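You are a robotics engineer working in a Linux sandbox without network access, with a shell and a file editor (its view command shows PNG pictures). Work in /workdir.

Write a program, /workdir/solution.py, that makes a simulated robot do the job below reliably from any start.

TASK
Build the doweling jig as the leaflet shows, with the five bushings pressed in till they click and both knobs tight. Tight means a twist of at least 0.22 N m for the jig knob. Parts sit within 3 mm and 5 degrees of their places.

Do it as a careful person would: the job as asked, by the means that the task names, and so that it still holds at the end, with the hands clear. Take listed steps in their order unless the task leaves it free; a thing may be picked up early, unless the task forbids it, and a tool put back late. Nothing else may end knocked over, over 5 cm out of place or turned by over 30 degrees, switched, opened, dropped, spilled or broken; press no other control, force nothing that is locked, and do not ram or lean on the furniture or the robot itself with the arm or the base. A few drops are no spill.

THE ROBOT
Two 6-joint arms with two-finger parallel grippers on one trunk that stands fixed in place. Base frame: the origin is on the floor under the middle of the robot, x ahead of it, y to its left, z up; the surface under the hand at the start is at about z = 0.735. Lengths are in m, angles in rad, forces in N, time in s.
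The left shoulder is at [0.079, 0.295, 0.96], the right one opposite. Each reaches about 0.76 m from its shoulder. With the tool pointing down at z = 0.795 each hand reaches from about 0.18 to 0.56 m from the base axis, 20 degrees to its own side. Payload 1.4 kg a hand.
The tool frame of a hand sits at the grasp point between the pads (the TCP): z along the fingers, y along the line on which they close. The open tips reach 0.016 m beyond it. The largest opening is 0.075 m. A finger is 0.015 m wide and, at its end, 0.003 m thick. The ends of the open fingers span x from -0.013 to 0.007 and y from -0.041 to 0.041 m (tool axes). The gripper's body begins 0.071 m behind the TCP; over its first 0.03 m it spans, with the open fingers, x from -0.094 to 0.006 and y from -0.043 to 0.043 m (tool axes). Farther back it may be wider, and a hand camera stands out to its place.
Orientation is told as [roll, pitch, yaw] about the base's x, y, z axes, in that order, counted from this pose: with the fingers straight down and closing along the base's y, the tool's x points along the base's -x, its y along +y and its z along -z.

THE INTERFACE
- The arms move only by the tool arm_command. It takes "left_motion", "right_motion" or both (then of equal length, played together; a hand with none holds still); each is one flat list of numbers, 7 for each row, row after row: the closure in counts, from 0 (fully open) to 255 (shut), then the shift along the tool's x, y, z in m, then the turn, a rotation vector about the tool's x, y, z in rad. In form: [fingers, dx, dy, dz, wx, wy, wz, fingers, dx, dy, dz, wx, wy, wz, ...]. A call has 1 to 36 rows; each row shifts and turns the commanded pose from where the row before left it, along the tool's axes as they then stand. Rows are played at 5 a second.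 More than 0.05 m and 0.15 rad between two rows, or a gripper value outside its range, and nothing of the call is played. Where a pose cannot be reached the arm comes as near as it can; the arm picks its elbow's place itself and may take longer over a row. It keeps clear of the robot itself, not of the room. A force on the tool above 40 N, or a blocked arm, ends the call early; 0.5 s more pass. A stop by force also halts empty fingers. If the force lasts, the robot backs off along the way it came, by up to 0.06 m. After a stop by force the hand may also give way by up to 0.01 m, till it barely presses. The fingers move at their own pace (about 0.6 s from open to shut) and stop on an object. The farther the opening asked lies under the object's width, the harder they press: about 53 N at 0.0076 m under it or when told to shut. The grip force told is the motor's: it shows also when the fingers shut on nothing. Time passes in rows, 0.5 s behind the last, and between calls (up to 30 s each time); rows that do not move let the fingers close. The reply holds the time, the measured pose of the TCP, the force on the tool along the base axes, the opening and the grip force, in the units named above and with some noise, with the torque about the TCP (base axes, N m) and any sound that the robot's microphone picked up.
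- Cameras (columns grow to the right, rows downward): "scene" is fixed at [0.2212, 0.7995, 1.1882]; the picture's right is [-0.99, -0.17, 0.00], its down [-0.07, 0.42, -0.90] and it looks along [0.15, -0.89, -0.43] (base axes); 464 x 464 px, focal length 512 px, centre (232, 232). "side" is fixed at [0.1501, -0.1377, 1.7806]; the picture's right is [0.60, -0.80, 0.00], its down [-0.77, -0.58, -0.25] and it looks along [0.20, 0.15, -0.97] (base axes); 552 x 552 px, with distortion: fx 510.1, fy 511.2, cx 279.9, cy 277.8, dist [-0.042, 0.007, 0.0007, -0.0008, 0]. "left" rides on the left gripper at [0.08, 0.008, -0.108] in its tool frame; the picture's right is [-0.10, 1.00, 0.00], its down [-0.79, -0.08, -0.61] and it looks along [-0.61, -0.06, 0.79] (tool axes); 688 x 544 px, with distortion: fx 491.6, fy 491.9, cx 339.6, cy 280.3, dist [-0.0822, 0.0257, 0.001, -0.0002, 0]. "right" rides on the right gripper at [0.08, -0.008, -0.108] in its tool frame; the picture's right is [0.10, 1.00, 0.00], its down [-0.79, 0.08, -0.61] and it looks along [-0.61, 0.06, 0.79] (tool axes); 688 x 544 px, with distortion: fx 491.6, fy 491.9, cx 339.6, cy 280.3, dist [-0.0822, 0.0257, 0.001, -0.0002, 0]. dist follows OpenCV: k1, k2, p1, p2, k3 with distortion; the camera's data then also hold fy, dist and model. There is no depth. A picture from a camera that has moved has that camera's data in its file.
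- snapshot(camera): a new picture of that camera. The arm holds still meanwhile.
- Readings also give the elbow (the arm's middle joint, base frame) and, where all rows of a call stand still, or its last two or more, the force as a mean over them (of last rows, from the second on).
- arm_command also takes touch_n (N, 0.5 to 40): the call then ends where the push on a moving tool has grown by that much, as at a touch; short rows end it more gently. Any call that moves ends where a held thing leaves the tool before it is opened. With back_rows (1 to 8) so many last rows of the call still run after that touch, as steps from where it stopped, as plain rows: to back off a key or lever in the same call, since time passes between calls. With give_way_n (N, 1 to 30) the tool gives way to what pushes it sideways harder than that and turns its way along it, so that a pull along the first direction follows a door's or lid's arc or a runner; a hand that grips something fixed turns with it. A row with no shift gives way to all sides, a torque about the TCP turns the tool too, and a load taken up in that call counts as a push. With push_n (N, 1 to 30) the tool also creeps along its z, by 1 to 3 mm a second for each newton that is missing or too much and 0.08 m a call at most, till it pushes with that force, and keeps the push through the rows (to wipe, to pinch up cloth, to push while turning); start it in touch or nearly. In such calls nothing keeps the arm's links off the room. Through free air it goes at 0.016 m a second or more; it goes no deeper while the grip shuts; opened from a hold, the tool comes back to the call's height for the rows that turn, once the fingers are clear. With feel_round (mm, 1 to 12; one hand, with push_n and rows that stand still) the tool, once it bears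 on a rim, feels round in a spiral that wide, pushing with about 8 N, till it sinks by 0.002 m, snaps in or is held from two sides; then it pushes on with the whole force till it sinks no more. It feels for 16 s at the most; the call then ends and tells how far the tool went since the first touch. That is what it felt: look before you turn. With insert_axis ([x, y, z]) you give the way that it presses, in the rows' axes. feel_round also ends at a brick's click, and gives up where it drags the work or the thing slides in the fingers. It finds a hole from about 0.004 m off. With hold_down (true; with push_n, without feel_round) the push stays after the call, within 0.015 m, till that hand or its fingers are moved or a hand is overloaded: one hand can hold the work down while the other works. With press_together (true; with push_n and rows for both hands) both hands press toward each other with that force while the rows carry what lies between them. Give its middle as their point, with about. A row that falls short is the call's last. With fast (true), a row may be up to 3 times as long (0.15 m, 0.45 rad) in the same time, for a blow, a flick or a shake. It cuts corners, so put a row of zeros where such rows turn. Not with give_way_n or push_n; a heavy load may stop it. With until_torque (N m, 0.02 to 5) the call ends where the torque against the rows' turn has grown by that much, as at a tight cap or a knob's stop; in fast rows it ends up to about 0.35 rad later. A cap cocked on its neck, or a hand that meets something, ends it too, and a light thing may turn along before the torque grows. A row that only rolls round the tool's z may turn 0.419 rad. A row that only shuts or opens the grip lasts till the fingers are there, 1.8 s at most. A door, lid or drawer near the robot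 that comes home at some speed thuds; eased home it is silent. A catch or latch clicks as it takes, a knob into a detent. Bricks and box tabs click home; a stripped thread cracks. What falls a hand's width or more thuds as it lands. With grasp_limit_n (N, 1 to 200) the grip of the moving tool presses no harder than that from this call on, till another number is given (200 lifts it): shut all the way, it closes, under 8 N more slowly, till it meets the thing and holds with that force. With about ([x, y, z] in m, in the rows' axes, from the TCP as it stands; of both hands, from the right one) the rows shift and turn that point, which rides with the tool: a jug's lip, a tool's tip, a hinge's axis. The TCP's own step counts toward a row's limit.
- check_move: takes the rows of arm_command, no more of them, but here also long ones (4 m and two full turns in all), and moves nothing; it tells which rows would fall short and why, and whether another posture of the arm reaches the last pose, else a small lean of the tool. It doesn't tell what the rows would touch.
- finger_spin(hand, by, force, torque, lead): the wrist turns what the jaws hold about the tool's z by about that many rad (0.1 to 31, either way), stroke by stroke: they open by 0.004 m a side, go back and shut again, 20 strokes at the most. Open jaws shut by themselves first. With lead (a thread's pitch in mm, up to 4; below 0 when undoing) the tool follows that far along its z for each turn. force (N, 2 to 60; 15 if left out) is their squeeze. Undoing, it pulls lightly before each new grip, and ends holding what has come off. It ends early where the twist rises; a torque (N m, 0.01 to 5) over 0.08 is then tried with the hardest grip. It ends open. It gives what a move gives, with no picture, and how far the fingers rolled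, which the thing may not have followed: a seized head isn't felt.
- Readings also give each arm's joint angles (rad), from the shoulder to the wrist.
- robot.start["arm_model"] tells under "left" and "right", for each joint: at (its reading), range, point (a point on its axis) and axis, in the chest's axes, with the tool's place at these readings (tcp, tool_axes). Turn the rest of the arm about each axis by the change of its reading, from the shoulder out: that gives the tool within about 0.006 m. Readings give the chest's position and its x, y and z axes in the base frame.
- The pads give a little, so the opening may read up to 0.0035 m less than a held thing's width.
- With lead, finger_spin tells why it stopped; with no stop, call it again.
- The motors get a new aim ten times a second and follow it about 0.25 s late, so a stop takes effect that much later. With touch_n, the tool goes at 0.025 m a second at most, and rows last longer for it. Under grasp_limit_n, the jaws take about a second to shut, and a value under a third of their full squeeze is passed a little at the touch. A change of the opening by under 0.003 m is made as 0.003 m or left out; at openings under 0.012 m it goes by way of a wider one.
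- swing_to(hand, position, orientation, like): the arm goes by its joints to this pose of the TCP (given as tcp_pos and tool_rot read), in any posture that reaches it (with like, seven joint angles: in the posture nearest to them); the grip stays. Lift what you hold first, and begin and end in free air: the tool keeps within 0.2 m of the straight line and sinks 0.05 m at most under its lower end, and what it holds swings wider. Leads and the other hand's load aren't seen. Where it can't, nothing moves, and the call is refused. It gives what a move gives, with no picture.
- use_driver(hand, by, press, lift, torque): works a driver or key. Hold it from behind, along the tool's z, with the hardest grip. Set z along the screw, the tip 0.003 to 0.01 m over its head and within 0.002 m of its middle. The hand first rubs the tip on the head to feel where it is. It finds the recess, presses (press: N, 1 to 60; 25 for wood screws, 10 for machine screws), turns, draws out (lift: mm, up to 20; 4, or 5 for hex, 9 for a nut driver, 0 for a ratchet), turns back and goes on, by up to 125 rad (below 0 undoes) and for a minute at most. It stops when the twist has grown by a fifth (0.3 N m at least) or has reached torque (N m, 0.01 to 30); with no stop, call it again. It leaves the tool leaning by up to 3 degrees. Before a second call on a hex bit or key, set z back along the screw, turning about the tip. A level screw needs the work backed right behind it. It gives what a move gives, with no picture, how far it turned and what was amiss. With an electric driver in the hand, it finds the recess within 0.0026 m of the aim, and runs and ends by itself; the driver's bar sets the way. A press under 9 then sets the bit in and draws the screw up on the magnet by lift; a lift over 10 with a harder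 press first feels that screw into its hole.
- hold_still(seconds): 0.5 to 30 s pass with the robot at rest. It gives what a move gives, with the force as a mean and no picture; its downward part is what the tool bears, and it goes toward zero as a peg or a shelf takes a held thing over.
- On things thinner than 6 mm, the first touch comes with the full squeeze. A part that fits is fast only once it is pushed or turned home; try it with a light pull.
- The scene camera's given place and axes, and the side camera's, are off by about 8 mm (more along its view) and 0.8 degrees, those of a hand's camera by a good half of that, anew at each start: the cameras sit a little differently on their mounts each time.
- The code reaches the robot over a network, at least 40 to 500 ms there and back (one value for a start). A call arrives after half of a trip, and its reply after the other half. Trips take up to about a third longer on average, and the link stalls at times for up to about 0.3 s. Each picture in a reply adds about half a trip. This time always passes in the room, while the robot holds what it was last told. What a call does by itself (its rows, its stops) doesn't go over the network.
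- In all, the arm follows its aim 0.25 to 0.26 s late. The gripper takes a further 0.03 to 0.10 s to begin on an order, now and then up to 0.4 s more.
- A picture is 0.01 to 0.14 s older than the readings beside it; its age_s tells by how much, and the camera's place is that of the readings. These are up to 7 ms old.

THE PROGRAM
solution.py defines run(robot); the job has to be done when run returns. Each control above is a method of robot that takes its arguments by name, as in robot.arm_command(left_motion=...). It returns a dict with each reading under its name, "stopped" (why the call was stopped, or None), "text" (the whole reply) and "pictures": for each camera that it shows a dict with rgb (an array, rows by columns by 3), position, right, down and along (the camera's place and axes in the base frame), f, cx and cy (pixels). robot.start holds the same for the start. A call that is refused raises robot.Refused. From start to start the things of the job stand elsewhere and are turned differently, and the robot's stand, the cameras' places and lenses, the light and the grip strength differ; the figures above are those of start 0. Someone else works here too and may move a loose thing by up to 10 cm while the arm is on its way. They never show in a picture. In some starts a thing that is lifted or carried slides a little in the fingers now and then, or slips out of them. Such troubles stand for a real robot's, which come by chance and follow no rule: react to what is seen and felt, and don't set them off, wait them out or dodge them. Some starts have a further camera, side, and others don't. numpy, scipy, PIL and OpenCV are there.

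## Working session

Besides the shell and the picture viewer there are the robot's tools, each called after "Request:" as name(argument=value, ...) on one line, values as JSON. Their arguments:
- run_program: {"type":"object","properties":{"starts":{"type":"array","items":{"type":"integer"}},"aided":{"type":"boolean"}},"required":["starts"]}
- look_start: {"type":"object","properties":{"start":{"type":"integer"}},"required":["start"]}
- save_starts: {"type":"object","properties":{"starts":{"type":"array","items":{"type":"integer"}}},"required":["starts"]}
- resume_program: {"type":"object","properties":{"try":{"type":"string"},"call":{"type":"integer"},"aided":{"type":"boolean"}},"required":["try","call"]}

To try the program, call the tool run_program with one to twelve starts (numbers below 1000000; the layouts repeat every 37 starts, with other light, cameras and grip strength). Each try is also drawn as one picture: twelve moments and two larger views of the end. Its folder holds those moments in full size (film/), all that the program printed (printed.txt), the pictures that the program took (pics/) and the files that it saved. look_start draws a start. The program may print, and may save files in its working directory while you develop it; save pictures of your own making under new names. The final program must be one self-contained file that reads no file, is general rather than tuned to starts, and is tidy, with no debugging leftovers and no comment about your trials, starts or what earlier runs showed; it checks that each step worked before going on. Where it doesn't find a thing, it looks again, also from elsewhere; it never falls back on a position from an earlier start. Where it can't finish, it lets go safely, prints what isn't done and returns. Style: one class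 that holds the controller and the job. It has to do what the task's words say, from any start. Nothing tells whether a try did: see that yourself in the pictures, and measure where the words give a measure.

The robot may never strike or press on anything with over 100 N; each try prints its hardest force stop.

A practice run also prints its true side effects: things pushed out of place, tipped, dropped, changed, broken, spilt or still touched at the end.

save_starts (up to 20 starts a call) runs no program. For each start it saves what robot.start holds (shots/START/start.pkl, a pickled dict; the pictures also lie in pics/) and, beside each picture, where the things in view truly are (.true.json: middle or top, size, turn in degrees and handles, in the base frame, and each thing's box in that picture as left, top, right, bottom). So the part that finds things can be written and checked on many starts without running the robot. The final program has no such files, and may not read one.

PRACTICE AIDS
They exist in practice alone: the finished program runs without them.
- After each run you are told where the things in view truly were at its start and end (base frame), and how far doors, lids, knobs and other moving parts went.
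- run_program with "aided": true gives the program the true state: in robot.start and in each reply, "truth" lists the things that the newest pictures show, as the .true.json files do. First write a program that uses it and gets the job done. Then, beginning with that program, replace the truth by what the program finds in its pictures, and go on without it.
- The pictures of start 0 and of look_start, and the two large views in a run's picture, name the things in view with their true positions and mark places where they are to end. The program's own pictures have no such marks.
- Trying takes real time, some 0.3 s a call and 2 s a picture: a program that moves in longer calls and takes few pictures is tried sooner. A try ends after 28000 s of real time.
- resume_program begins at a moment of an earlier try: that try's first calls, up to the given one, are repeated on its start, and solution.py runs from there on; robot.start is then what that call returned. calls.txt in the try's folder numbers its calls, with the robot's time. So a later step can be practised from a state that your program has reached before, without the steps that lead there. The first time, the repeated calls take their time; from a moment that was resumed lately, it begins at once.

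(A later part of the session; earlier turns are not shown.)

```bash
cd /workdir; cat dev/h_plan.py dev/j_job.py dev/z_dev.py dev/x_full.py dev/lab.py
```

```text
    # ------------------------------------------------------------ planning

    def room(self, points, slack, but=()):
        """The least room that each set of points has, beyond its slack, from the bench and the things on it."""
        flat = points.reshape(-1, 3)
        room = np.minimum(flat[:, 2] - TABLE, 0.05)
        near = flat[:, 0] < 0.23
        room[near] = np.minimum(room[near], distance_to(PLINTH, flat[near]) + 4 * MM)
        for part in self.parts:
            if part not in but:
                frame = self.where(part)
                near = ((flat - frame[:3, 3])**2).sum(1) < (RADIUS[part.kind] + 0.035)**2
                if near.any():
                    room[near] = np.minimum(room[near], distance_to(part.shape, local(frame, flat[near])))
        return (room.reshape(points.shape[:-1]) - slack).min(-1)

    def margin(self, hand, tools):
        """How far the arm is from the ends of its range with the tool truly at these poses."""
        return joint_margin(solve_joints(hand, inverse(self.trunk(hand)) @ tools) - self.calibration[hand][:6])

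    def rate(self, hand, tools, width, part, rise, aslant=False):
        """The cost of each pose for the hand, opened so wide: infinite where it is out of reach or something is in the
        way. The hand comes from rise above it or, if aslant, along its fingers."""
        width = np.broadcast_to(width, tools.shape[:-2]).ravel()
        _, first, back = np.unique(np.c_[tools.reshape(-1, 16), width].round(4) + 0.0, axis=0, return_index=True, return_inverse=True)
        way = np.repeat(tools.reshape(-1, 4, 4)[first, None], 3, 1)
        away = -way[:, :1, :3, 2] if aslant else UP
        way[..., :3, 3] += 4 * MM * UP + away * np.array([[0], [min(0.02, rise / 2)], [rise]])
        margin, lean = self.margin(hand, way).min(1), np.arccos(-way[:, 0, 2, 2].clip(-1, 1))
        cost, reached = np.full(len(way), np.inf), np.flatnonzero((margin > 0.04) & (lean < 66 * DEG))
        shut, slack = gripper_points(0)
        opening = gripper_points(1)[0] - shut
        for some in np.array_split(reached, len(reached) // 200 + 1):
            points = shut + opening * width[first[some], None, None, None]
            room = self.room(points @ way[some, :, :3, :3].swapaxes(-1, -2) + way[some, :, None, :3, 3], slack, [part]).min(1)
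            cost[some] = np.where(room > 0, np.maximum(1.5 - room / (2.5 * MM), 0), np.inf)
        cost += np.maximum(1.5 - 6 * margin, 0) + lean**2
        for tool in (tool for who, tool in self.shunned if who == hand):
            cost += 2 * np.exp(-(((way[:, 0] - tool) * (3, 3, 3, 25))**2).sum((1, 2)))
        return cost[back.ravel()].reshape(tools.shape[:-2])

    def taking_costs(self, hand, part, frames, wanted=True):
        """For the part at each of these frames: the cost of taking it by each grip, from above and aslant."""
        grip = grips_for(part)
        usable = np.broadcast_to(wanted, grip.cost.shape)
        costs = np.full((2, len(frames), len(usable)), np.inf)
        for aslant in (0, 1)[:1 + (len(frames) == 1)]:
            tools = frames[:, None] @ grip.take[usable]
            costs[aslant][:, usable] = self.rate(hand, tools, grip.width[usable] + 2 * GAP, part, HOVER, aslant) + 0.3 * aslant
        return costs + grip.cost

    def placing_costs(self, hand, part, frames, rise, wanted):
        """The cost of setting the part down at each of these frames in each grip."""
        grip = grips_for(part)
        costs = np.full((len(frames), len(wanted)), np.inf)
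        costs[:, wanted] = self.rate(hand, frames[:, None] @ grip.hold[wanted], grip.width[wanted] + 2 * LET_GO, part, rise)
        if part.kind == "knob" and frames[0, 2, 3] > TABLE + BAR_TOP * MM:
            costs += np.isinf(np.roll(costs, 3, 0)) + 0.5 * np.isinf(np.roll(costs, 6, 0))
        return costs

    def cheapest(self, part, taking, frames, rise, onward=0.0):
        """The cheapest move of the part, in one grip, to one of the frames."""
        grip, best = grips_for(part), Record(cost=np.inf)
        for hand in HANDS:
            first = taking[hand].min(0)
            total = self.placing_costs(hand, part, frames, rise, np.isfinite(first)) + first + np.reshape(onward, (-1, 1))
            if total.min() < best.cost:
                goal, index = np.unravel_index(total.argmin(), total.shape)
                best = Record(cost=total.min(), part=part, hand=hand, take=grip.take[index], hold=grip.hold[index],
                              width=grip.width[index], least=grip.least[index], aslant=taking[hand][:, index].argmin(),
                              roll=norm(twist_between(grip.take[index], grip.hold[index])[3:]), goal=goal, stage=None)
        return best

    def free_spots(self, part):
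        """Spots on the bench, well apart, that are handy and clear enough to set the part down."""
        spots = np.array([(x, y, TABLE + 0.008) for x in np.arange(0.26, 0.53, 0.015) for y in np.arange(-0.5, 0.33, 0.015)])
        spots = spots[[cv2.pointPolygonTest(self.bench_area, spot[:2], False) > 0 for spot in spots]]
        clear = np.min([distance_to(other.shape, local(self.where(other), spots)) for other in self.parts if other is not part], 0)
        rating, chosen = np.minimum(clear, 0.065) - 0.12 * np.hypot(spots[:, 0] - 0.36, 0.4 * (spots[:, 1] - part.frame[1, 3])), []
        for index in np.argsort(-rating):
            if clear[index] > 0.026 and all(norm(spots[index] - spot) > 0.05 for spot in chosen):
                chosen.append(spots[index])
        return [spot * (1, 1, 0) for spot in chosen]

    def plan(self, parts, goals, rise):
        """The best next move to bring one of the parts to one of the goals: straight there, or first to a spot
        on the bench where either hand can take it in a better grip."""
        taking = [{hand: self.taking_costs(hand, part, self.where(part)[None])[:, 0] for hand in HANDS} for part in parts]
        best = min((self.cheapest(part, costs, goals, rise) for part, costs in zip(parts, taking)), key=lambda move: move.cost)
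        if best.cost < DEAR:
            return best
        for part, costs in zip(parts, taking):
            every = np.ones(len(grips_for(part).hold), bool)
            last = {hand: self.placing_costs(hand, part, goals, rise, every).min(0) for hand in HANDS}
            for tried, spot in enumerate(self.free_spots(part)):
                if not np.isfinite(list(costs.values())).any() or best.cost < DEAR - 1.5 + 0.25 * tried:
                    break
                frames = laid_out(RESTS[part.kind][0], spot)
                body = outline(part.shape[:1], UP, 0.01)[0]
                frames = frames[self.room(np.array([place(frame, body) + 0.012 * UP for frame in frames]), 8 * MM, [part]) > 0]
                if len(frames):
                    onward = np.min([(self.taking_costs(hand, part, frames, np.isfinite(last[hand]))[0] + last[hand]).min(1)
                                     for hand in HANDS], 0)
                    good = np.argsort(onward)[:8]
                    move = self.cheapest(part, costs, frames[good], HOVER, onward[good] + DETOUR)
                    if move.cost < best.cost:
                        best, move.stage = move, frames[good[move.goal]]
        return best

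    # ------------------------------------------------------------ the job

    def find_all(self):
        """Looks over the bench till the bed and all the parts are known."""
        for offset in (0, 0, 0), (-0.04, 0.04, 0.02), (-0.02, -0.05, 0.03):
            self.survey(offset)
            if self.bed_seen and not any(self.lacking(seat.kind) for seat in self.seats):
                break
        if not self.bed_seen:
            raise Mishap("the bed was not found")
        spots = [part.frame[:2, 3] for part in self.parts if part.kind != "leaflet"]
        self.bench_area = cv2.convexHull(np.array(spots, np.float32))

    def search(self, kind, spot):
        """Looks for a part around the spot where it was last known, and then farther off."""
        for offset in (0, 0), (0.1, 0.1), (0.1, -0.1), (-0.1, -0.1), (-0.1, 0.1):
            if self.lacking(kind):
                views = self.look_at(np.r_[spot[:2] + offset, TABLE], 0.2)
                if views:
                    self.find_large(views) if kind in FOOTPRINTS else self.find_small(views, 9, 10, 2)
        if self.lacking(kind):
            self.survey((0, 0, 0))

    def fetch(self, seat):
        """Brings a part to its seat, by way of the bench where its first grip won't do."""
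        for _ in range(4):
            if not self.loose(seat.kind):
                raise Mishap(f"no {seat.kind} was found")
            lift = 6 * MM * (seat.kind in HEADS or seat.kind == "knob")
            goals = np.array([shifted(self.bed.frame @ frame, lift * UP) for frame in seat.frames])
            move = self.plan(self.loose(seat.kind), goals, seat.entry + 0.012 - lift)
            if not np.isfinite(move.cost):
                raise Mishap(f"no hand can bring the {seat.kind} to its place")
            origin = move.part.frame
            self.pick(move)
            if move.stage is None:
                break
            self.put_down(move, move.stage)
        else:
            raise Mishap(f"no good grip on the {seat.kind} was found")
        try:
            self.insert(move, seat)
        except Lost:
            raise
        except Mishap:
            self.put_down(move, origin)
            raise
        self.start_knob(move, seat) if seat.kind == "knob" else self.leave_seated(move, seat)

    def fit(self, seat):
        """Does one step of the leaflet; after a mishap it goes on from what then is the case."""
        for attempts_left in range(7, -1, -1):
            try:
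                if seat.part is None:
                    self.fetch(seat)
                if seat.kind in HEADS:
                    self.press(seat)
                if seat.kind == "knob":
                    self.screw_down(seat)
                seat.done = True
                return
            except Mishap as mishap:
                if not attempts_left:
                    raise
                self.recover(mishap)

    def recover(self, mishap):
        print(f"Trying again: {mishap}.")
        if isinstance(mishap, Lost):
            spot = self.where(mishap.part)[:3, 3]
            self.parts = [part for part in self.parts if part is not mishap.part]
        for hand in HANDS:
            if self.tool(hand)[2, 3] < TABLE + 0.15:
                self.relax(hand)
                self.rise(hand)
        if isinstance(mishap, Lost):
            self.search(mishap.part.kind, spot)

    def build(self):
        try:
            self.find_all()
            for seat in self.seats:
                self.fit(seat)
        except (Mishap, self.robot.Refused) as mishap:
            print(f"Stopped: {mishap}.")
        for hand in HANDS:
            self.park(hand)
        undone = [seat.kind for seat in self.seats if not seat.done]
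        print("Not done: " + ", ".join(undone) + "." if undone else "The jig is built.")


def run(robot):
    JigBuilder(robot).build()


# ==== development only ====
import pickle as _pk, time as _time, os as _os, re as _re
np.set_printoptions(precision=2, suppress=True, linewidth=170)
class Spy:
    def __init__(s, robot, n=0):
        s.r=robot; s.start=robot.start; s.Refused=robot.Refused; s.n=n; s.f=open('log.pkl','wb'); s.put('start',{},robot.start); s.truth=robot.start.get('truth')
    def put(s,name,kw,o):
        o=dict(o); o['pictures']={k:{a:b for a,b in p.items() if a!='rgb'} for k,p in o.get('pictures',{}).items()}; o.pop('arm_model',None)
        _pk.dump((s.n,name,kw,o),s.f); s.f.flush()
    def __getattr__(s,name):
        def f(**kw):
            o=getattr(s.r,name)(**kw); s.n+=1; s.put(name,kw,o)
            if o.get('truth'): s.truth=o['truth']
            return o
        return f
START=int(_re.findall(r'start(\d+)',_os.getcwd())[-1]) if 'start' in _os.getcwd() else 0
_NAMES={'jig bed':'bed','jig fence':'fence','jig stop':'stop','guide bar':'bar','turned spacer':'spacer','thick jig washer':'washer','small drill bushing':'small bushing','medium drill bushing':'medium bushing','large drill bushing':'large bushing','jig knob':'knob','bushing holder':'holder'}
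class Dev(JigBuilder):
    quiet=False; trace_calls=False
    def note(s,*a): print(f"[{s.robot.n} {s.reading['t']:.0f}s]",*a,flush=True)
    def call(s,control,**kw):
        r=super().call(control,**kw); extra=[l for l in s.reading['text'].split('\n') if not _re.match(r'(t:|left_|right_|chest|left joints|right joints|stops so far)',l)]
        if r or extra: s.note('  !',control,r,extra)
        s.watch()
        return r
    def sight(s,view,part,needed=0.4):
        a=s.where(part,view); t=s.true_chain(view.hand,view.joints)[0]; r=super().sight(view,part,needed); b=s.where(part,view); t2=s.true_chain(view.hand,view.joints)[0]
        if not s.quiet:
            d=twist_between(inverse(t)@a,inverse(t2)@b); s.note(f'  sight {part.kind} {r:.2f} in tool',d[:3]/MM,d[3:]/DEG)
            s.shown=(view,); s.draw(view)
        return r
    def draw(s,view):
        im=view.rgb[...,::-1].copy()
        for p in s.parts:
            e=s.visible_edges(view,p)[:2]
            if len(e[0]):
                for u in trace(view,s.camera(view),s.where(p,view),*e)[1]: cv2.circle(im,tuple(int(k) for k in np.round(u).clip(-9,1e4)),0,(255,0,255),-1)
        cv2.imwrite(f'v{view.n:03d}.jpg',im[::-1,::-1],[1,93])
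    def look(s,hand):
        v=super().look(hand); v.n=s.robot.n
        if not s.quiet: _pk.dump((s.state(),{k:x for k,x in vars(v).items() if k in('hand','joints','width','focal','centre','rgb','n')}),open(f'view{v.n:03d}.pkl','wb'))
        return v
    def state(s):
        return _pk.dumps({k:v for k,v in vars(s).items() if k not in('robot','reading','shown','views','close')}|{'reading':{k:v for k,v in s.reading.items() if k not in('pictures','arm_model')}})
    def checkpoint(s,tag):
        open(f'cp{s.robot.n:03d}.pkl','wb').write(s.state()); s.note('== checkpoint',tag)
    @classmethod
    def restore(c,robot,run,n):
        s=c.__new__(c); s.robot=Spy(robot,n); vars(s).update(_pk.load(open(f'/workdir/runs/{run}/cp{n:03d}.pkl','rb')))
        for p in s.parts: p.shape=SHAPES.get(p.kind,p.shape)
        if not hasattr(s,'command'): s.command={h:s.read_tool(h) for h in HANDS}
        return s
    seen_truth={}
    def watch(s):
        pass
    def true_of(s,part):
        T=[t for t in s.robot.truth or [] if _NAMES.get(t['name'])==part.kind]
        if not T: return ''
        t=min(T,key=lambda t:norm(t['centre']-s.where(part)[:3,3])); return f"TRUE {t['centre']} y{t['yaw']} t{t['tilt']}"
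    def survey(s,offset):
        s.quiet=True; t=_time.time(); super().survey(offset); s.quiet=False
        s.note('survey',round(_time.time()-t),'s real; lacking',[k for k in list(RESTS)+['leaflet'] if s.lacking(k)])
    def look_at(s,spot,d):
        q=s.quiet; s.quiet=False; V=super().look_at(spot,d); s.quiet=q; s.note('  look_at',spot,d,[v.hand for v in V]); s.close=V; return V
    def best_sightings(s,views,spot,kinds,ways=1):
        r=super().best_sightings(views,spot,kinds,ways)
        if len(views)==1 and r: s.note('   sightings',spot[:2],[(k.kind[:6],round(float(k.score),2)) for k in r[:3]])
        return r
    def accept(s,views,g):
        q=s.quiet; s.quiet=len(views)>1; super().accept(views,g); s.quiet=q; s.note('  found',g.kind,round(float(g.score),2),s.parts[-1].frame[:3,3]*1000)
    def identify(s,views,kind,frames,reach):
        r=super().identify(views,kind,frames,reach); s.last_score=r.score; return r
    def refind(s,view,part):
        try: super().refind(view,part)
        finally: s.note('  refind',part.kind,round(float(s.last_score),2),s.true_of(part))
    def plan(s,parts,goals,rise):
        t=_time.time(); m=super().plan(parts,goals,rise)
        if np.isfinite(m.cost): s.note('plan',m.part.kind,m.hand,f'cost {m.cost:.1f} stage',m.stage is not None and m.stage[:2,3],f'lean {np.arccos(-(s.where(m.part)@m.take)[2,2])/DEG:.0f}>{np.arccos(-m.hold[2,2])/DEG:.0f} roll {m.roll/DEG:.0f} aslant {m.aslant} {_time.time()-t:.0f}s')
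        return m
    def pick(s,m):
        try: super().pick(m)
        finally: s.note('  picked',m.part.kind,f"width {s.reading[m.hand+'_gripper_width']/MM:.1f}/{m.width/MM:.0f}",s.reading[m.hand+'_grasp_force'])
    def feed(s,m,goal,entry,end):
        n=s.robot.n; e=twist_between(goal,s.where(m.part)); h=super().feed(m,goal,entry,end); e2=twist_between(goal,s.where(m.part))
        s.note(f'  feed {s.robot.n-n} calls from',e[:3]/MM,e[3:]/DEG,'to',e2[:3]/MM,s.reading[m.hand+'_force'],s.true_of(m.part)); return h
    def stroke(s,hand,axis,angle,piece,force,limit):
        r=super().stroke(hand,axis,angle,piece,force,limit); s.note(f'  stroke {r[0]/DEG:.0f}/{angle/DEG:.0f} F{force}',r[1],[(t['centre'][2],t['yaw']) for t in s.robot.truth or [] if t['name']=='jig bed' or t['name']=='jig knob' and t['centre'][2]>.8]); return r
    def lean_on(s,hand,tools,point,force,rest=2,**o):
        r=super().lean_on(hand,tools,point,force,rest,**o)
        if s.closure[hand]==255 and s.reading[hand+'_gripper_width']<0.01: s.note('  press',force,s.reading[hand+'_force'],(s.tool(hand)-tools[0])[:3,3]/MM,f'lean {np.arccos(-tools[0][2,2])/DEG:.0f}')
        return r
    def fit(s,seat):
        if not seat.done: s.checkpoint(seat.kind); super().fit(seat)
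    def find_all(s):
        if s.bench_area is None: super().find_all()
    def recover(s,m):
        s.note('MISHAP',m); super().recover(m)
def run(robot):
    import traceback
    J=Dev(Spy(robot))
    try: J.build()
    except Exception: print(traceback.format_exc()[-700:])
    
import sys,pickle,time,glob,os
D='/workdir/dev/'
FILES=sorted(glob.glob(D+'[a-m]_*.py'))
exec(compile(''.join(open(f).read() for f in FILES),'sol','exec'))
np.set_printoptions(precision=2,suppress=True,linewidth=170)
TRUTH=pickle.load(open('/workdir/tmp/T.pkl','rb'))
NAMES={'jig bed':'bed','jig fence':'fence','jig stop':'stop','guide bar':'bar','turned spacer':'spacer','thick jig washer':'washer','small drill bushing':'small bushing','medium drill bushing':'medium bushing','large drill bushing':'large bushing','jig knob':'knob','bushing holder':'holder'}
def fake(start): return JigBuilder(Record(start=start))
def load_view(J,l):
    h=l['hand']; J.reading=dict(J.reading); J.reading.update({h+'_tcp_pos':l['p'],h+'_tool_rot':l['rpy'],h+'_gripper_width':l['w']})
    return J.make_view(h,l['pic'])
def overlay(J,view,sc=1,parts=None,flip=True):
    im=cv2.resize(view.rgb,None,fx=sc,fy=sc,interpolation=cv2.INTER_CUBIC)[...,::-1].copy()
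    for p in parts or (J.parts+[new_part('fingers',np.eye(4),view.hand)]*(view.width>0.07)):
        e=J.visible_edges(view,p)[:2]
        if len(e[0])==0: continue
        for u in trace(view,J.camera(view),J.where(p,view),*e)[1]:
            cv2.circle(im,tuple(int(k) for k in np.round((u+0.5)*sc-0.5).clip(-9,1e4)),int(sc>2),(255,0,0),-1)
    return im[::-1,::-1].copy() if flip else im
def sheet(ims,cols,out='/workdir/tmp/m.png'):
    H=max(i.shape[0] for i in ims);W=max(i.shape[1] for i in ims)
    ims=[np.pad(i,((0,H-i.shape[0]),(0,W-i.shape[1]),(0,0))) for i in ims]
    while len(ims)%cols: ims.append(ims[0]*0)
    cv2.imwrite(out,np.vstack([np.hstack(ims[i:i+cols]) for i in range(0,len(ims),cols)]))
def load_log(run):
    out=[]; f=open(f'/workdir/runs/{run}/log.pkl','rb')
    files=sorted([g for g in glob.glob(f'/workdir/runs/{run}/pics/*.png') if g.endswith(('left.png','right.png'))],key=lambda g:(int(os.path.basename(g).split('_')[0]),g))
    while True:
        try: out.append(pickle.load(f))
        except EOFError: break
    shots=[e for e in out if e[1]=='snapshot' and e[2]['camera'] in HANDS]
    for e,g in zip(shots[::-1],files[::-1]): e[3]['pictures'][e[2]['camera']]['file']=g
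    for h,g in zip(HANDS,files):
        if h in out[0][3]['pictures']: out[0][3]['pictures'][h]['file']=g
    return out
def with_rgb(o):
    o=dict(o); o['pictures']={k:dict(p,rgb=cv2.imread(p['file'])[...,::-1].copy()) for k,p in o['pictures'].items() if 'file' in p}; return o
def survey_views(run,count=12):
    L=load_log(run); J=fake(with_rgb(L[0][3])); V=[]
    for n,name,kw,o in L[1:]:
        if name=='snapshot':
            h=kw['camera']; V.append(J.make_view(h,with_rgb(o)['pictures'][h]))
            if len(V)==count: break
        elif 'left_tcp_pos' in o: J.reading=o
    return J,V
def truth_frame(t):
    k=NAMES[t['name']]; c=np.array(t['centre']); yaw=t['yaw']*DEG
    if k=='stop': yaw+=np.pi/2
    if 'bushing' in k: return shifted(pose(axes=rot_z(yaw+np.pi))@RESTS[k][0],(*c[:2],0))
    return pose((*c[:2],TABLE),rot_z(yaw))
def truth_scene(s):
    J=fake(pickle.load(open('/workdir/shots/6/start.pkl','rb')))
    for t in TRUTH[s]:
        k=NAMES.get(t['name'])
        if k=='bed': J.bed.frame=truth_frame(t)
        elif k: J.add(new_part(k,truth_frame(t)),on_bench(.001,.01))
    J.bench_area=cv2.convexHull(np.array([p.frame[:2,3] for p in J.parts],np.float32))
    return J
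def load_state(run,n):
    st,v=pickle.load(open(f'/workdir/runs/{run}/view{n:03d}.pkl','rb')); J=JigBuilder.__new__(JigBuilder); vars(J).update(pickle.loads(st))
    for p in J.parts: p.shape=SHAPES.get(p.kind,p.shape)
    view=Record(**v,fields={},free=np.ones(v['rgb'].shape[:2],np.uint8),tones=develop(dict(rgb=v['rgb'],f=500,cx=0,cy=0)).tones); J.mask_gripper(view)
    return J,view
def crop(J,view,point,half=50,sc=4,parts=None):
    c=project(view,J.camera(view),point); im=overlay(J,view,sc,parts,False) if parts!=[] else cv2.resize(view.rgb[...,::-1].copy(),None,fx=sc,fy=sc,interpolation=cv2.INTER_CUBIC)
    return cv2.getRectSubPix(im,(2*half*sc,2*half*sc),tuple(float(k) for k in np.clip(c,0,(687,543))*sc))[::-1,::-1].copy()
def unpack(item):
    J=JigBuilder.__new__(JigBuilder); vars(J).update(pickle.loads(item[0])); V=[]
    for p in J.parts: p.shape=SHAPES.get(p.kind,p.shape)
    for v in item[1]:
        view=Record(**v,fields={},free=np.ones(v['rgb'].shape[:2],np.uint8),tones=develop(dict(rgb=v['rgb'],f=500,cx=0,cy=0)).tones); J.mask_gripper(view); view.unexplained=J.unexplained(view); V.append(view)
    return J,V,item[2]
```

```bash
cd /workdir; cat dev/i_act.py
```

```text
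    # ------------------------------------------------------------ handling parts

    def carry_over(self, part, parent, shift, turn):
        """From now on the part rides with this parent; its pose there is known to about this shift and turn."""
        frame = self.where(part)
        part.parent = parent
        part.frame = inverse(self.origin(part)) @ frame
        self.forget(part, np.r_[np.broadcast_to(shift, 3), np.broadcast_to(turn, 3)])

    def held_by(self, hand):
        return [part for part in self.parts if part.parent == hand]

    def refind(self, view, part):
        """Fits a part that should lie before the hand anew. Raises a Mishap unless it lies about as was believed."""
        self.parts.remove(part)
        view.unexplained = self.unexplained(view)
        way = max(RESTS[part.kind], key=lambda way: way.frame[2, :3] @ part.frame[2, :3])
        centre = place(part.frame, local(way.frame, TABLE * UP))
        turns = np.arange(-3, 4) * 2 * DEG if part.kind in FOOTPRINTS else way.turns
        found = self.identify([view], part.kind, [turned(part.frame, centre, turn) for turn in turns], 0.011)
        if found.score < 0.25:
            raise Lost(part, f"the {part.kind} is not where it was")
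        self.parts.append(part)
        change = twist_between(part.frame, found.frame)
        part.frame = found.frame
        self.forget(part, on_bench(1.5 * MM, min(3 * DEG, MM / RADIUS[part.kind]) * (len(turns) > 1)))
        self.sight(view, part, 0.3)
        if abs(change[5]) > 9 * DEG and part.kind != "knob":
            raise Mishap(f"the {part.kind} has turned")

    def pick(self, move):
        """Takes the part as planned and lifts it."""
        part, hand = move.part, move.hand

        def aim(back):
            tool = self.where(part) @ move.take
            return shifted(tool, back * (-tool[:3, 2] if move.aslant else UP))

        self.set_jaws(hand, move.width + 2 * GAP + 0.014)
        self.go_to(hand, aim(HOVER))
        self.settle(hand, aim(0.03), 4 * MM, 6 * MM, tries=1)
        self.refind(self.look(hand), part)
        self.shunned.append((hand, aim(0)))
        if self.margin(hand, aim(0)) < 0.01:
            raise Mishap(f"the {part.kind} is out of reach in this grip")
        self.set_jaws(hand, move.width + 2 * GAP)
        self.settle(hand, aim(0.025), 2 * MM, 5 * MM)
        self.settle(hand, aim(0.008), 1 * MM, 3 * MM)
        if self.settle(hand, aim(0), 1 * MM, 1 * MM) > 3:
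            raise Mishap(f"the hand did not get to the {part.kind}")
        squeeze = move.width - self.work_jaws(hand, 0)
        if not move.least < squeeze < 4.5 * MM:
            self.work_jaws(hand, move.width + 2 * GAP)
            raise Mishap(f"the fingers did not get the {part.kind} squarely")
        self.shunned.pop()
        self.carry_over(part, hand, np.array([1, 0.5, 1]) * MM, np.array([0.7, 1.5, 0.7]) * DEG + 0.3 * move.roll)
        nominal, tool = inverse(move.hold), self.tool(hand)
        part.frame = shifted(nominal, (part.frame[:3, 3] - nominal[:3, 3]) * (1, 0, 1))
        self.steer(hand, [shifted(tool, 0.008 * UP + back * (-tool[:3, 2] if move.aslant else UP)) for back in (0, HOVER)], 0.025, rest=0)

    def check_hold(self, move):
        """Looks at the held part, which may have slid in the fingers, and at the jig."""
        part, hand = move.part, move.hand
        if self.reading[hand + "_gripper_width"] < move.width - 6 * MM:
            raise Lost(part, f"the {part.kind} slipped out")
        view = self.look(hand)
        self.see_jig(view)
        self.loosen(part, np.r_[np.array([1, 0.1, 1]) * MM, np.array([0.3, 1.5, 0.3]) * DEG])
        if self.sight(view, part, 0.55) < 0.55:
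            self.loosen(part, np.r_[np.array([3, 0.5, 3]) * MM, np.array([3, 8, 3]) * DEG])
            self.sight(view, part, 0.4)

    def see_jig(self, view):
        """Corrects the place of the bed and of the bar on it, as this hand sees them."""
        self.loosen(self.bed, np.array([0.3 * MM, 0.3 * MM, 0, 0, 0, 0.1 * DEG]))
        if self.sight(view, self.bed, 0.55) < 0.55:
            doubt = self.doubt.copy()
            self.loosen(self.bed, np.array([8 * MM, 8 * MM, 0, 0, 0, 4 * DEG]))
            if self.sight(view, self.bed, 0.65) < 0.65:
                self.doubt = doubt
        for part in self.parts:
            if part.kind == "bar" and part.parent is self.bed:
                self.sight(view, part, 0.55)

    def feed(self, move, goal, entry, end):
        """Lets the held part down toward its goal in short, soft steps, keeping it centred, and rubs it about where
        it catches. Returns the height at which it is left."""
        part, hand = move.part, move.hand
        tip = (0, 0, -SHANK * MM * (part.kind in HEADS and goal[2, 2] > 0.7))
        heights, rubs, sag = [], 0, self.lead(hand)[2]
        while True:
            heights.append(place(self.where(part), tip)[2] - place(goal, tip)[2])
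            height, slack = heights[-1], 0.01 + self.lead(hand)[2] - sag
            stalled = len(heights) > 4 and heights[-5] - height < MM and slack < 3 * MM
            if height < end or stalled and (rubs == 2 or height < end + 2 * MM) or len(heights) > 40:
                return height
            if stalled:
                rubs, heights = rubs + 1, []
                angles, base = np.linspace(0, 6 * np.pi, 34), shifted(self.command[hand], 2 * MM * UP)
                radii = (3 + 3 * rubs) * MM * np.sin(np.linspace(0, np.pi, 34))**0.7
                self.play({hand: self.rows(hand, [shifted(base, r * rot_z(a)[:, 0]) for r, a in zip(np.nan_to_num(radii), angles)])})
                continue
            step = np.clip(slack, -2 * MM, 3 * MM if abs(height - entry) < 5 * MM else 8 * MM)
            if self.steer(hand, [shifted(goal, max(height - step, end - 4 * MM) * UP) @ inverse(part.frame)]):
                return height

    def let_go(self, move):
        self.relax(move.hand)
        self.work_jaws(move.hand, move.width + 2 * LET_GO)

    def rise(self, hand, height=0.03):
        self.steer(hand, [shifted(self.tool(hand), height * UP)], rest=0)

    def put_down(self, move, goal):
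        """Sets the held part down on the bench."""
        part, hand = move.part, move.hand
        self.travel(hand, shifted(goal, 0.03 * UP) @ inverse(part.frame))
        self.check_hold(move)
        self.settle(hand, shifted(goal, 0.008 * UP) @ inverse(part.frame), 2 * MM, 3 * MM)
        self.feed(move, goal, 0.003, MM)
        self.let_go(move)
        part.parent, part.frame = None, goal
        self.forget(part, on_bench(3 * MM, 5 * DEG))
        self.rise(hand, HOVER)

    def seat_frame(self, seat, index):
        """Where the part belongs, in the bed's frame; a bushing's hole goes with the bar."""
        frame = seat.frames[index].copy()
        if seat.kind in HEADS:
            bar = next(part for part in self.parts if part.kind == "bar")
            frame[:2, 3] = place(bar.frame, (frame[0, 3] * np.sign(bar.frame[0, 0]), 0, 0))[:2]
        return frame

    def insert(self, move, seat):
        """Brings the held part over its seat and feeds it onto its pegs or stud, or into its hole."""
        part, hand = move.part, move.hand
        end = 6 * MM if seat.kind in HEADS or seat.kind == "knob" else 1.5 * MM
        ends = [(0, 0, -SHANK * MM)] if seat.kind in HEADS else [(0, 0, 0)]
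        if seat.kind in ("bar", "fence", "stop"):
            ends = [(0.7 * RADIUS[seat.kind] * side, 0, 0) for side in (-1, 1)]

        def goal():
            return self.bed.frame @ self.seat_frame(seat, move.goal)

        def aim(above):
            return shifted(goal(), (seat.entry + above) * UP) @ inverse(part.frame)

        self.travel(hand, aim(0.022))
        for _ in range(4):
            self.settle(hand, aim(0.01), 3 * MM, 4 * MM)
            self.check_hold(move)
            if self.margin(hand, np.array([aim(0), aim(end - seat.entry)])).min() < 0.01:
                break
            self.settle(hand, aim(0.003), 1 * MM, 2 * MM, place(part.frame, ends), 3)
            self.check_hold(move)
            self.settle(hand, aim(0.002), 0.7 * MM, 1.5 * MM, place(part.frame, ends))
            if self.feed(move, goal(), seat.entry, end + 2 * MM * (seat.kind == "knob")) < end + 2.5 * MM:
                return
            self.relax(hand)
            self.steer(hand, [aim(0.01)], 0.008)
        self.shunned.append((hand, aim(end - seat.entry)))
        raise Mishap(f"the {part.kind} would not go to its place")

    def leave_seated(self, move, seat):
        """Lets the part go, and sees that it stays at its seat."""
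        part, hand = move.part, move.hand
        self.let_go(move)
        self.carry_over(part, self.bed, (0.4 * MM, 0.4 * MM, 2 * MM), (0.05 * DEG, 0.05 * DEG, 0.2 * DEG))
        part.frame, seat.part = shifted(self.seat_frame(seat, move.goal), 2 * MM * UP * (seat.kind in HEADS)), part
        share = self.sight(self.look(hand), part, 0.4)
        self.rise(hand)
        self.confirm(seat, share)

    def confirm(self, seat, share=0.0):
        """Makes sure, by another look if need be, that the seat's part is there and is down."""
        part, height = seat.part, seat.frames[0, 2, 3]
        for _ in range(2):
            if share < 0.5:
                for view in self.look_at(place(self.where(part), (0, 0, 0.01)), 0.08):
                    self.see_jig(view)
                    share = self.sight(view, part, 0.4)
                    self.shunned.append((view.hand, self.tool(view.hand)))
        if share < 0.4 or part.frame[2, 3] > height + (4.5 + 1.5 * (seat.kind in HEADS)) * MM:
            seat.part = None
            raise Lost(part, f"the {part.kind} did not stay at its place")
        part.frame[2, 3] = height
        self.forget(part, np.array([0.4 * MM, 0.4 * MM, 0.1 * MM, 0.05 * DEG, 0.02 * DEG, 0.2 * DEG]))

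    # ------------------------------------------------------------ pressing and screwing

    def lean_on(self, hand, tools, point, force, rest=2, **options):
        """Goes through these poses while pressing down on the point."""
        aims = [chain(hand, self.loaded(hand, tool, point, force))[0] for tool in tools]
        return self.play({hand: self.rows(hand, aims, 0.03)}, rest, **options)

    def press(self, seat):
        """Presses the bushing in with the shut fingertips, harder and harder, till it clicks."""
        part = seat.part

        def top():
            return place(self.where(part), (0, 0, (HEAD + 2) * MM))

        tools = facing(top(), ALL_ROUND, (0, -8, 8, -14, 14, -20, 20, -28, 28))
        corners = np.array([(x, 0, FINGER_TIP) for x in (FINGER_FRONT, FINGER_HEEL[-1])]) * MM
        lowest = np.exp(-tools[:, 2, :3] @ corners.T / MM)
        tips = lowest @ corners / lowest.sum(1, keepdims=True)
        tools = tools @ np.array([pose(-tip) for tip in tips])
        options = [(cost + 4 * (1 + tool[2, 2]) + 0.3 * abs(solve_joints(hand, tool) - self.joints(hand)).max(), hand, index)
                   for hand in HANDS for index, (tool, cost) in enumerate(zip(tools, self.rate(hand, tools, 0, part, 0.03)))]
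        for cost, hand, index in sorted(options):
            if np.isfinite(cost) and joint_margin(self.loaded(hand, tools[index], top(), 38)) > 0.02:
                break
        else:
            raise Mishap(f"no hand can press the {part.kind}")
        offset, tip = shifted(tools[index], -top()), tips[index]
        self.set_jaws(hand, 0.035)
        self.go_to(hand, shifted(offset, top() + 0.02 * UP))
        self.see_jig(self.look(hand))
        self.set_jaws(hand, 0)
        self.play({hand: []}, rest=2)
        self.settle(hand, shifted(offset, top() + 0.004 * UP), 1.2 * MM, 2 * MM, [tip])
        self.steer(hand, [shifted(offset, top() - 0.002 * UP)])
        start, self.heard = self.tool(hand), ""
        for force in 8, 16, 22, 27, 31, 35, 38:
            stopped = self.lean_on(hand, [start], place(start, tip), force)
            if stopped or self.clicked() or norm((place(self.tool(hand), tip) - top())[:2]) > 7 * MM:
                break
        self.play({hand: self.rows(hand, [self.as_read(hand, shifted(start, up * UP)) for up in (0, 0.025)], 0.03)}, rest=0)
        if not self.clicked():
            self.shunned.append((hand, start))
            self.confirm(seat)
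            raise Mishap(f"the {part.kind} did not click")

    def clicked(self):
        return "snap" in self.heard or "click" in self.heard

    def free_arc(self, hand, part, tools):
        """For poses that follow each other around the knob: the costs along the arc from each, for half a turn."""
        costs = self.rate(hand, tools, 0.05, part, 0.01)
        return costs[..., (np.arange(tools.shape[-3])[:, None] + np.arange(31)) % tools.shape[-3]]

    def best_stroke(self, part):
        """The hand, its first pose in the knob's frame and the angle for the best way to turn the knob."""
        frame, best = pose(self.where(part)[:3, 3]), (0.0,)
        holds = np.array([pose(axes=rot_z(-step * ARC_STEP)) for step in range(60)]) @ KNOB_HOLDS[:, None]
        for hand in HANDS:
            costs = self.free_arc(hand, part, frame @ holds)
            worth = np.arange(31) / (1 + 0.5 * costs.cumsum(-1) / np.arange(1, 32) + 0.15 * np.maximum.accumulate(costs, -1))
            lean, first, steps = np.unravel_index(worth.argmax(), worth.shape)
            if worth.max() > best[0]:
                best = worth.max(), hand, holds[lean, first], steps * ARC_STEP
        if not best[0]:
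            raise Mishap("no hand can turn the knob")
        return best[1:]

    def stroke(self, hand, axis, angle, piece, force, limit):
        """Turns the gripped knob clockwise, piece by piece, pressing on it so that the bed stays put.
        Returns how far it went, and the twists that were felt; it stops at the limit."""
        start, twists, done = self.tool(hand), [], 0.0
        if force:
            self.lean_on(hand, [start], axis, force, rest=0)
        while done < angle - DEG and (not twists or twists[-1] < limit):
            angles = np.linspace(done, min(done + piece, angle), int(np.ceil(min(piece, angle - done) / (7.5 * DEG))) + 1)[1:]
            guard = {"until_torque": 0.2} if piece > 10 * DEG else {}
            stopped = self.lean_on(hand, [turned(start, axis, -a) for a in angles], axis, force, **guard)
            twists.append(limit if stopped else self.reading[hand + "_torque"][2])
            done = angles[-1]
        self.relax(hand)
        return wrap(heading(start[:3, 1]) - heading(self.tool(hand)[:3, 1]) - np.pi / 2) + np.pi / 2, twists

    def start_knob(self, move, seat):
        """Gives the knob, still in the grip it came in, its first turn, so that the thread takes."""
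        part, hand = move.part, move.hand
        axis = self.where(part)[:3, 3]
        costs = self.free_arc(hand, part, np.array([turned(self.tool(hand), axis, -step * ARC_STEP) for step in range(60)]))[0]
        self.stroke(hand, axis, np.isfinite(costs[1:].cumsum()).sum() * ARC_STEP, np.pi, 3, 0.3)
        self.let_go(move)
        self.carry_over(part, self.bed, (0.3 * MM, 0.3 * MM, MM), (0.05 * DEG, 0.05 * DEG, 5 * DEG))
        part.frame, seat.part = pose((*seat.frames[0, :2, 3], part.frame[2, 3]), rot_z(heading(part.frame[:3, 0]))), part
        self.work_jaws(hand, 0.05)
        share = self.sight(self.look(hand), part, 0.4)
        self.rise(hand, 0.025)
        if share < 0.4:
            seat.part = None
            raise Lost(part, "the knob did not stay on its stud")

    def see_knob(self, hand, part):
        view = self.look(hand)
        self.see_jig(view)
        self.loosen(part, (0, 0, MM, 0, 0, 20 * DEG))
        return self.sight(view, part, 0.5)

    def screw_down(self, seat):
        """Runs the knob down its stud stroke by stroke, and tightens it."""
        part, seated = seat.part, seat.frames[0, 2, 3]
        hand, hold, angle = self.best_stroke(part)
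        self.set_jaws(hand, 0.05)
        self.go_to(hand, shifted(hold, self.where(part)[:3, 3] + 0.025 * UP))
        self.see_knob(hand, part)
        drag, snug, total, tightenings = [0.03], False, 0.0, 0
        while total < 20 * np.pi and tightenings < 3:
            axis = self.where(part)[:3, 3]
            self.settle(hand, shifted(hold, axis), 2 * MM, 2 * MM, tries=3)
            if self.work_jaws(hand, 0) < 0.033:
                self.work_jaws(hand, 0.05)
                self.rise(hand)
                raise Mishap("the fingers missed the knob")
            near, idle = part.frame[2, 3] < seated + 2.3 * MM, np.median(drag)
            if snug:
                went, twists = self.stroke(hand, axis, min(angle, 45 * DEG), 3 * DEG, 22, idle + TIGHT)
            else:
                went, twists = self.stroke(hand, axis, angle, 45 * DEG if near else np.pi, 12 * near, idle + 0.2)
                drag += twists
            tight = snug and max(twists) > idle + (TIGHT if not tightenings else 0.7 * TIGHT)
            tightenings += snug and max(twists) > idle + 0.2
            snug, before, total = max(twists) >= idle + 0.2, total, total + max(went, 10 * DEG)
            part.frame = twisted(part.frame, np.array([0, 0, -PITCH * went / (2 * np.pi), 0, 0, -went]))
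            part.frame[2, 3] = max(part.frame[2, 3], seated)
            self.work_jaws(hand, 0.05)
            if snug or total // (3 * np.pi) > before // (3 * np.pi):
                self.see_knob(hand, part)
            if tight:
                self.rise(hand)
                if part.frame[2, 3] > seated + 2.5 * MM:
                    raise Mishap("the knob jammed before it was down")
                return
            back = [shifted(turned(hold, np.zeros(3), -a), self.where(part)[:3, 3]) for a in np.linspace(went, 0, 2 + int(went / 0.3))[1:]]
            self.play({hand: self.rows(hand, [self.as_read(hand, tool) for tool in back], fast=True)}, fast=True)
        self.rise(hand)
        raise Mishap("the knob did not get tight")
```

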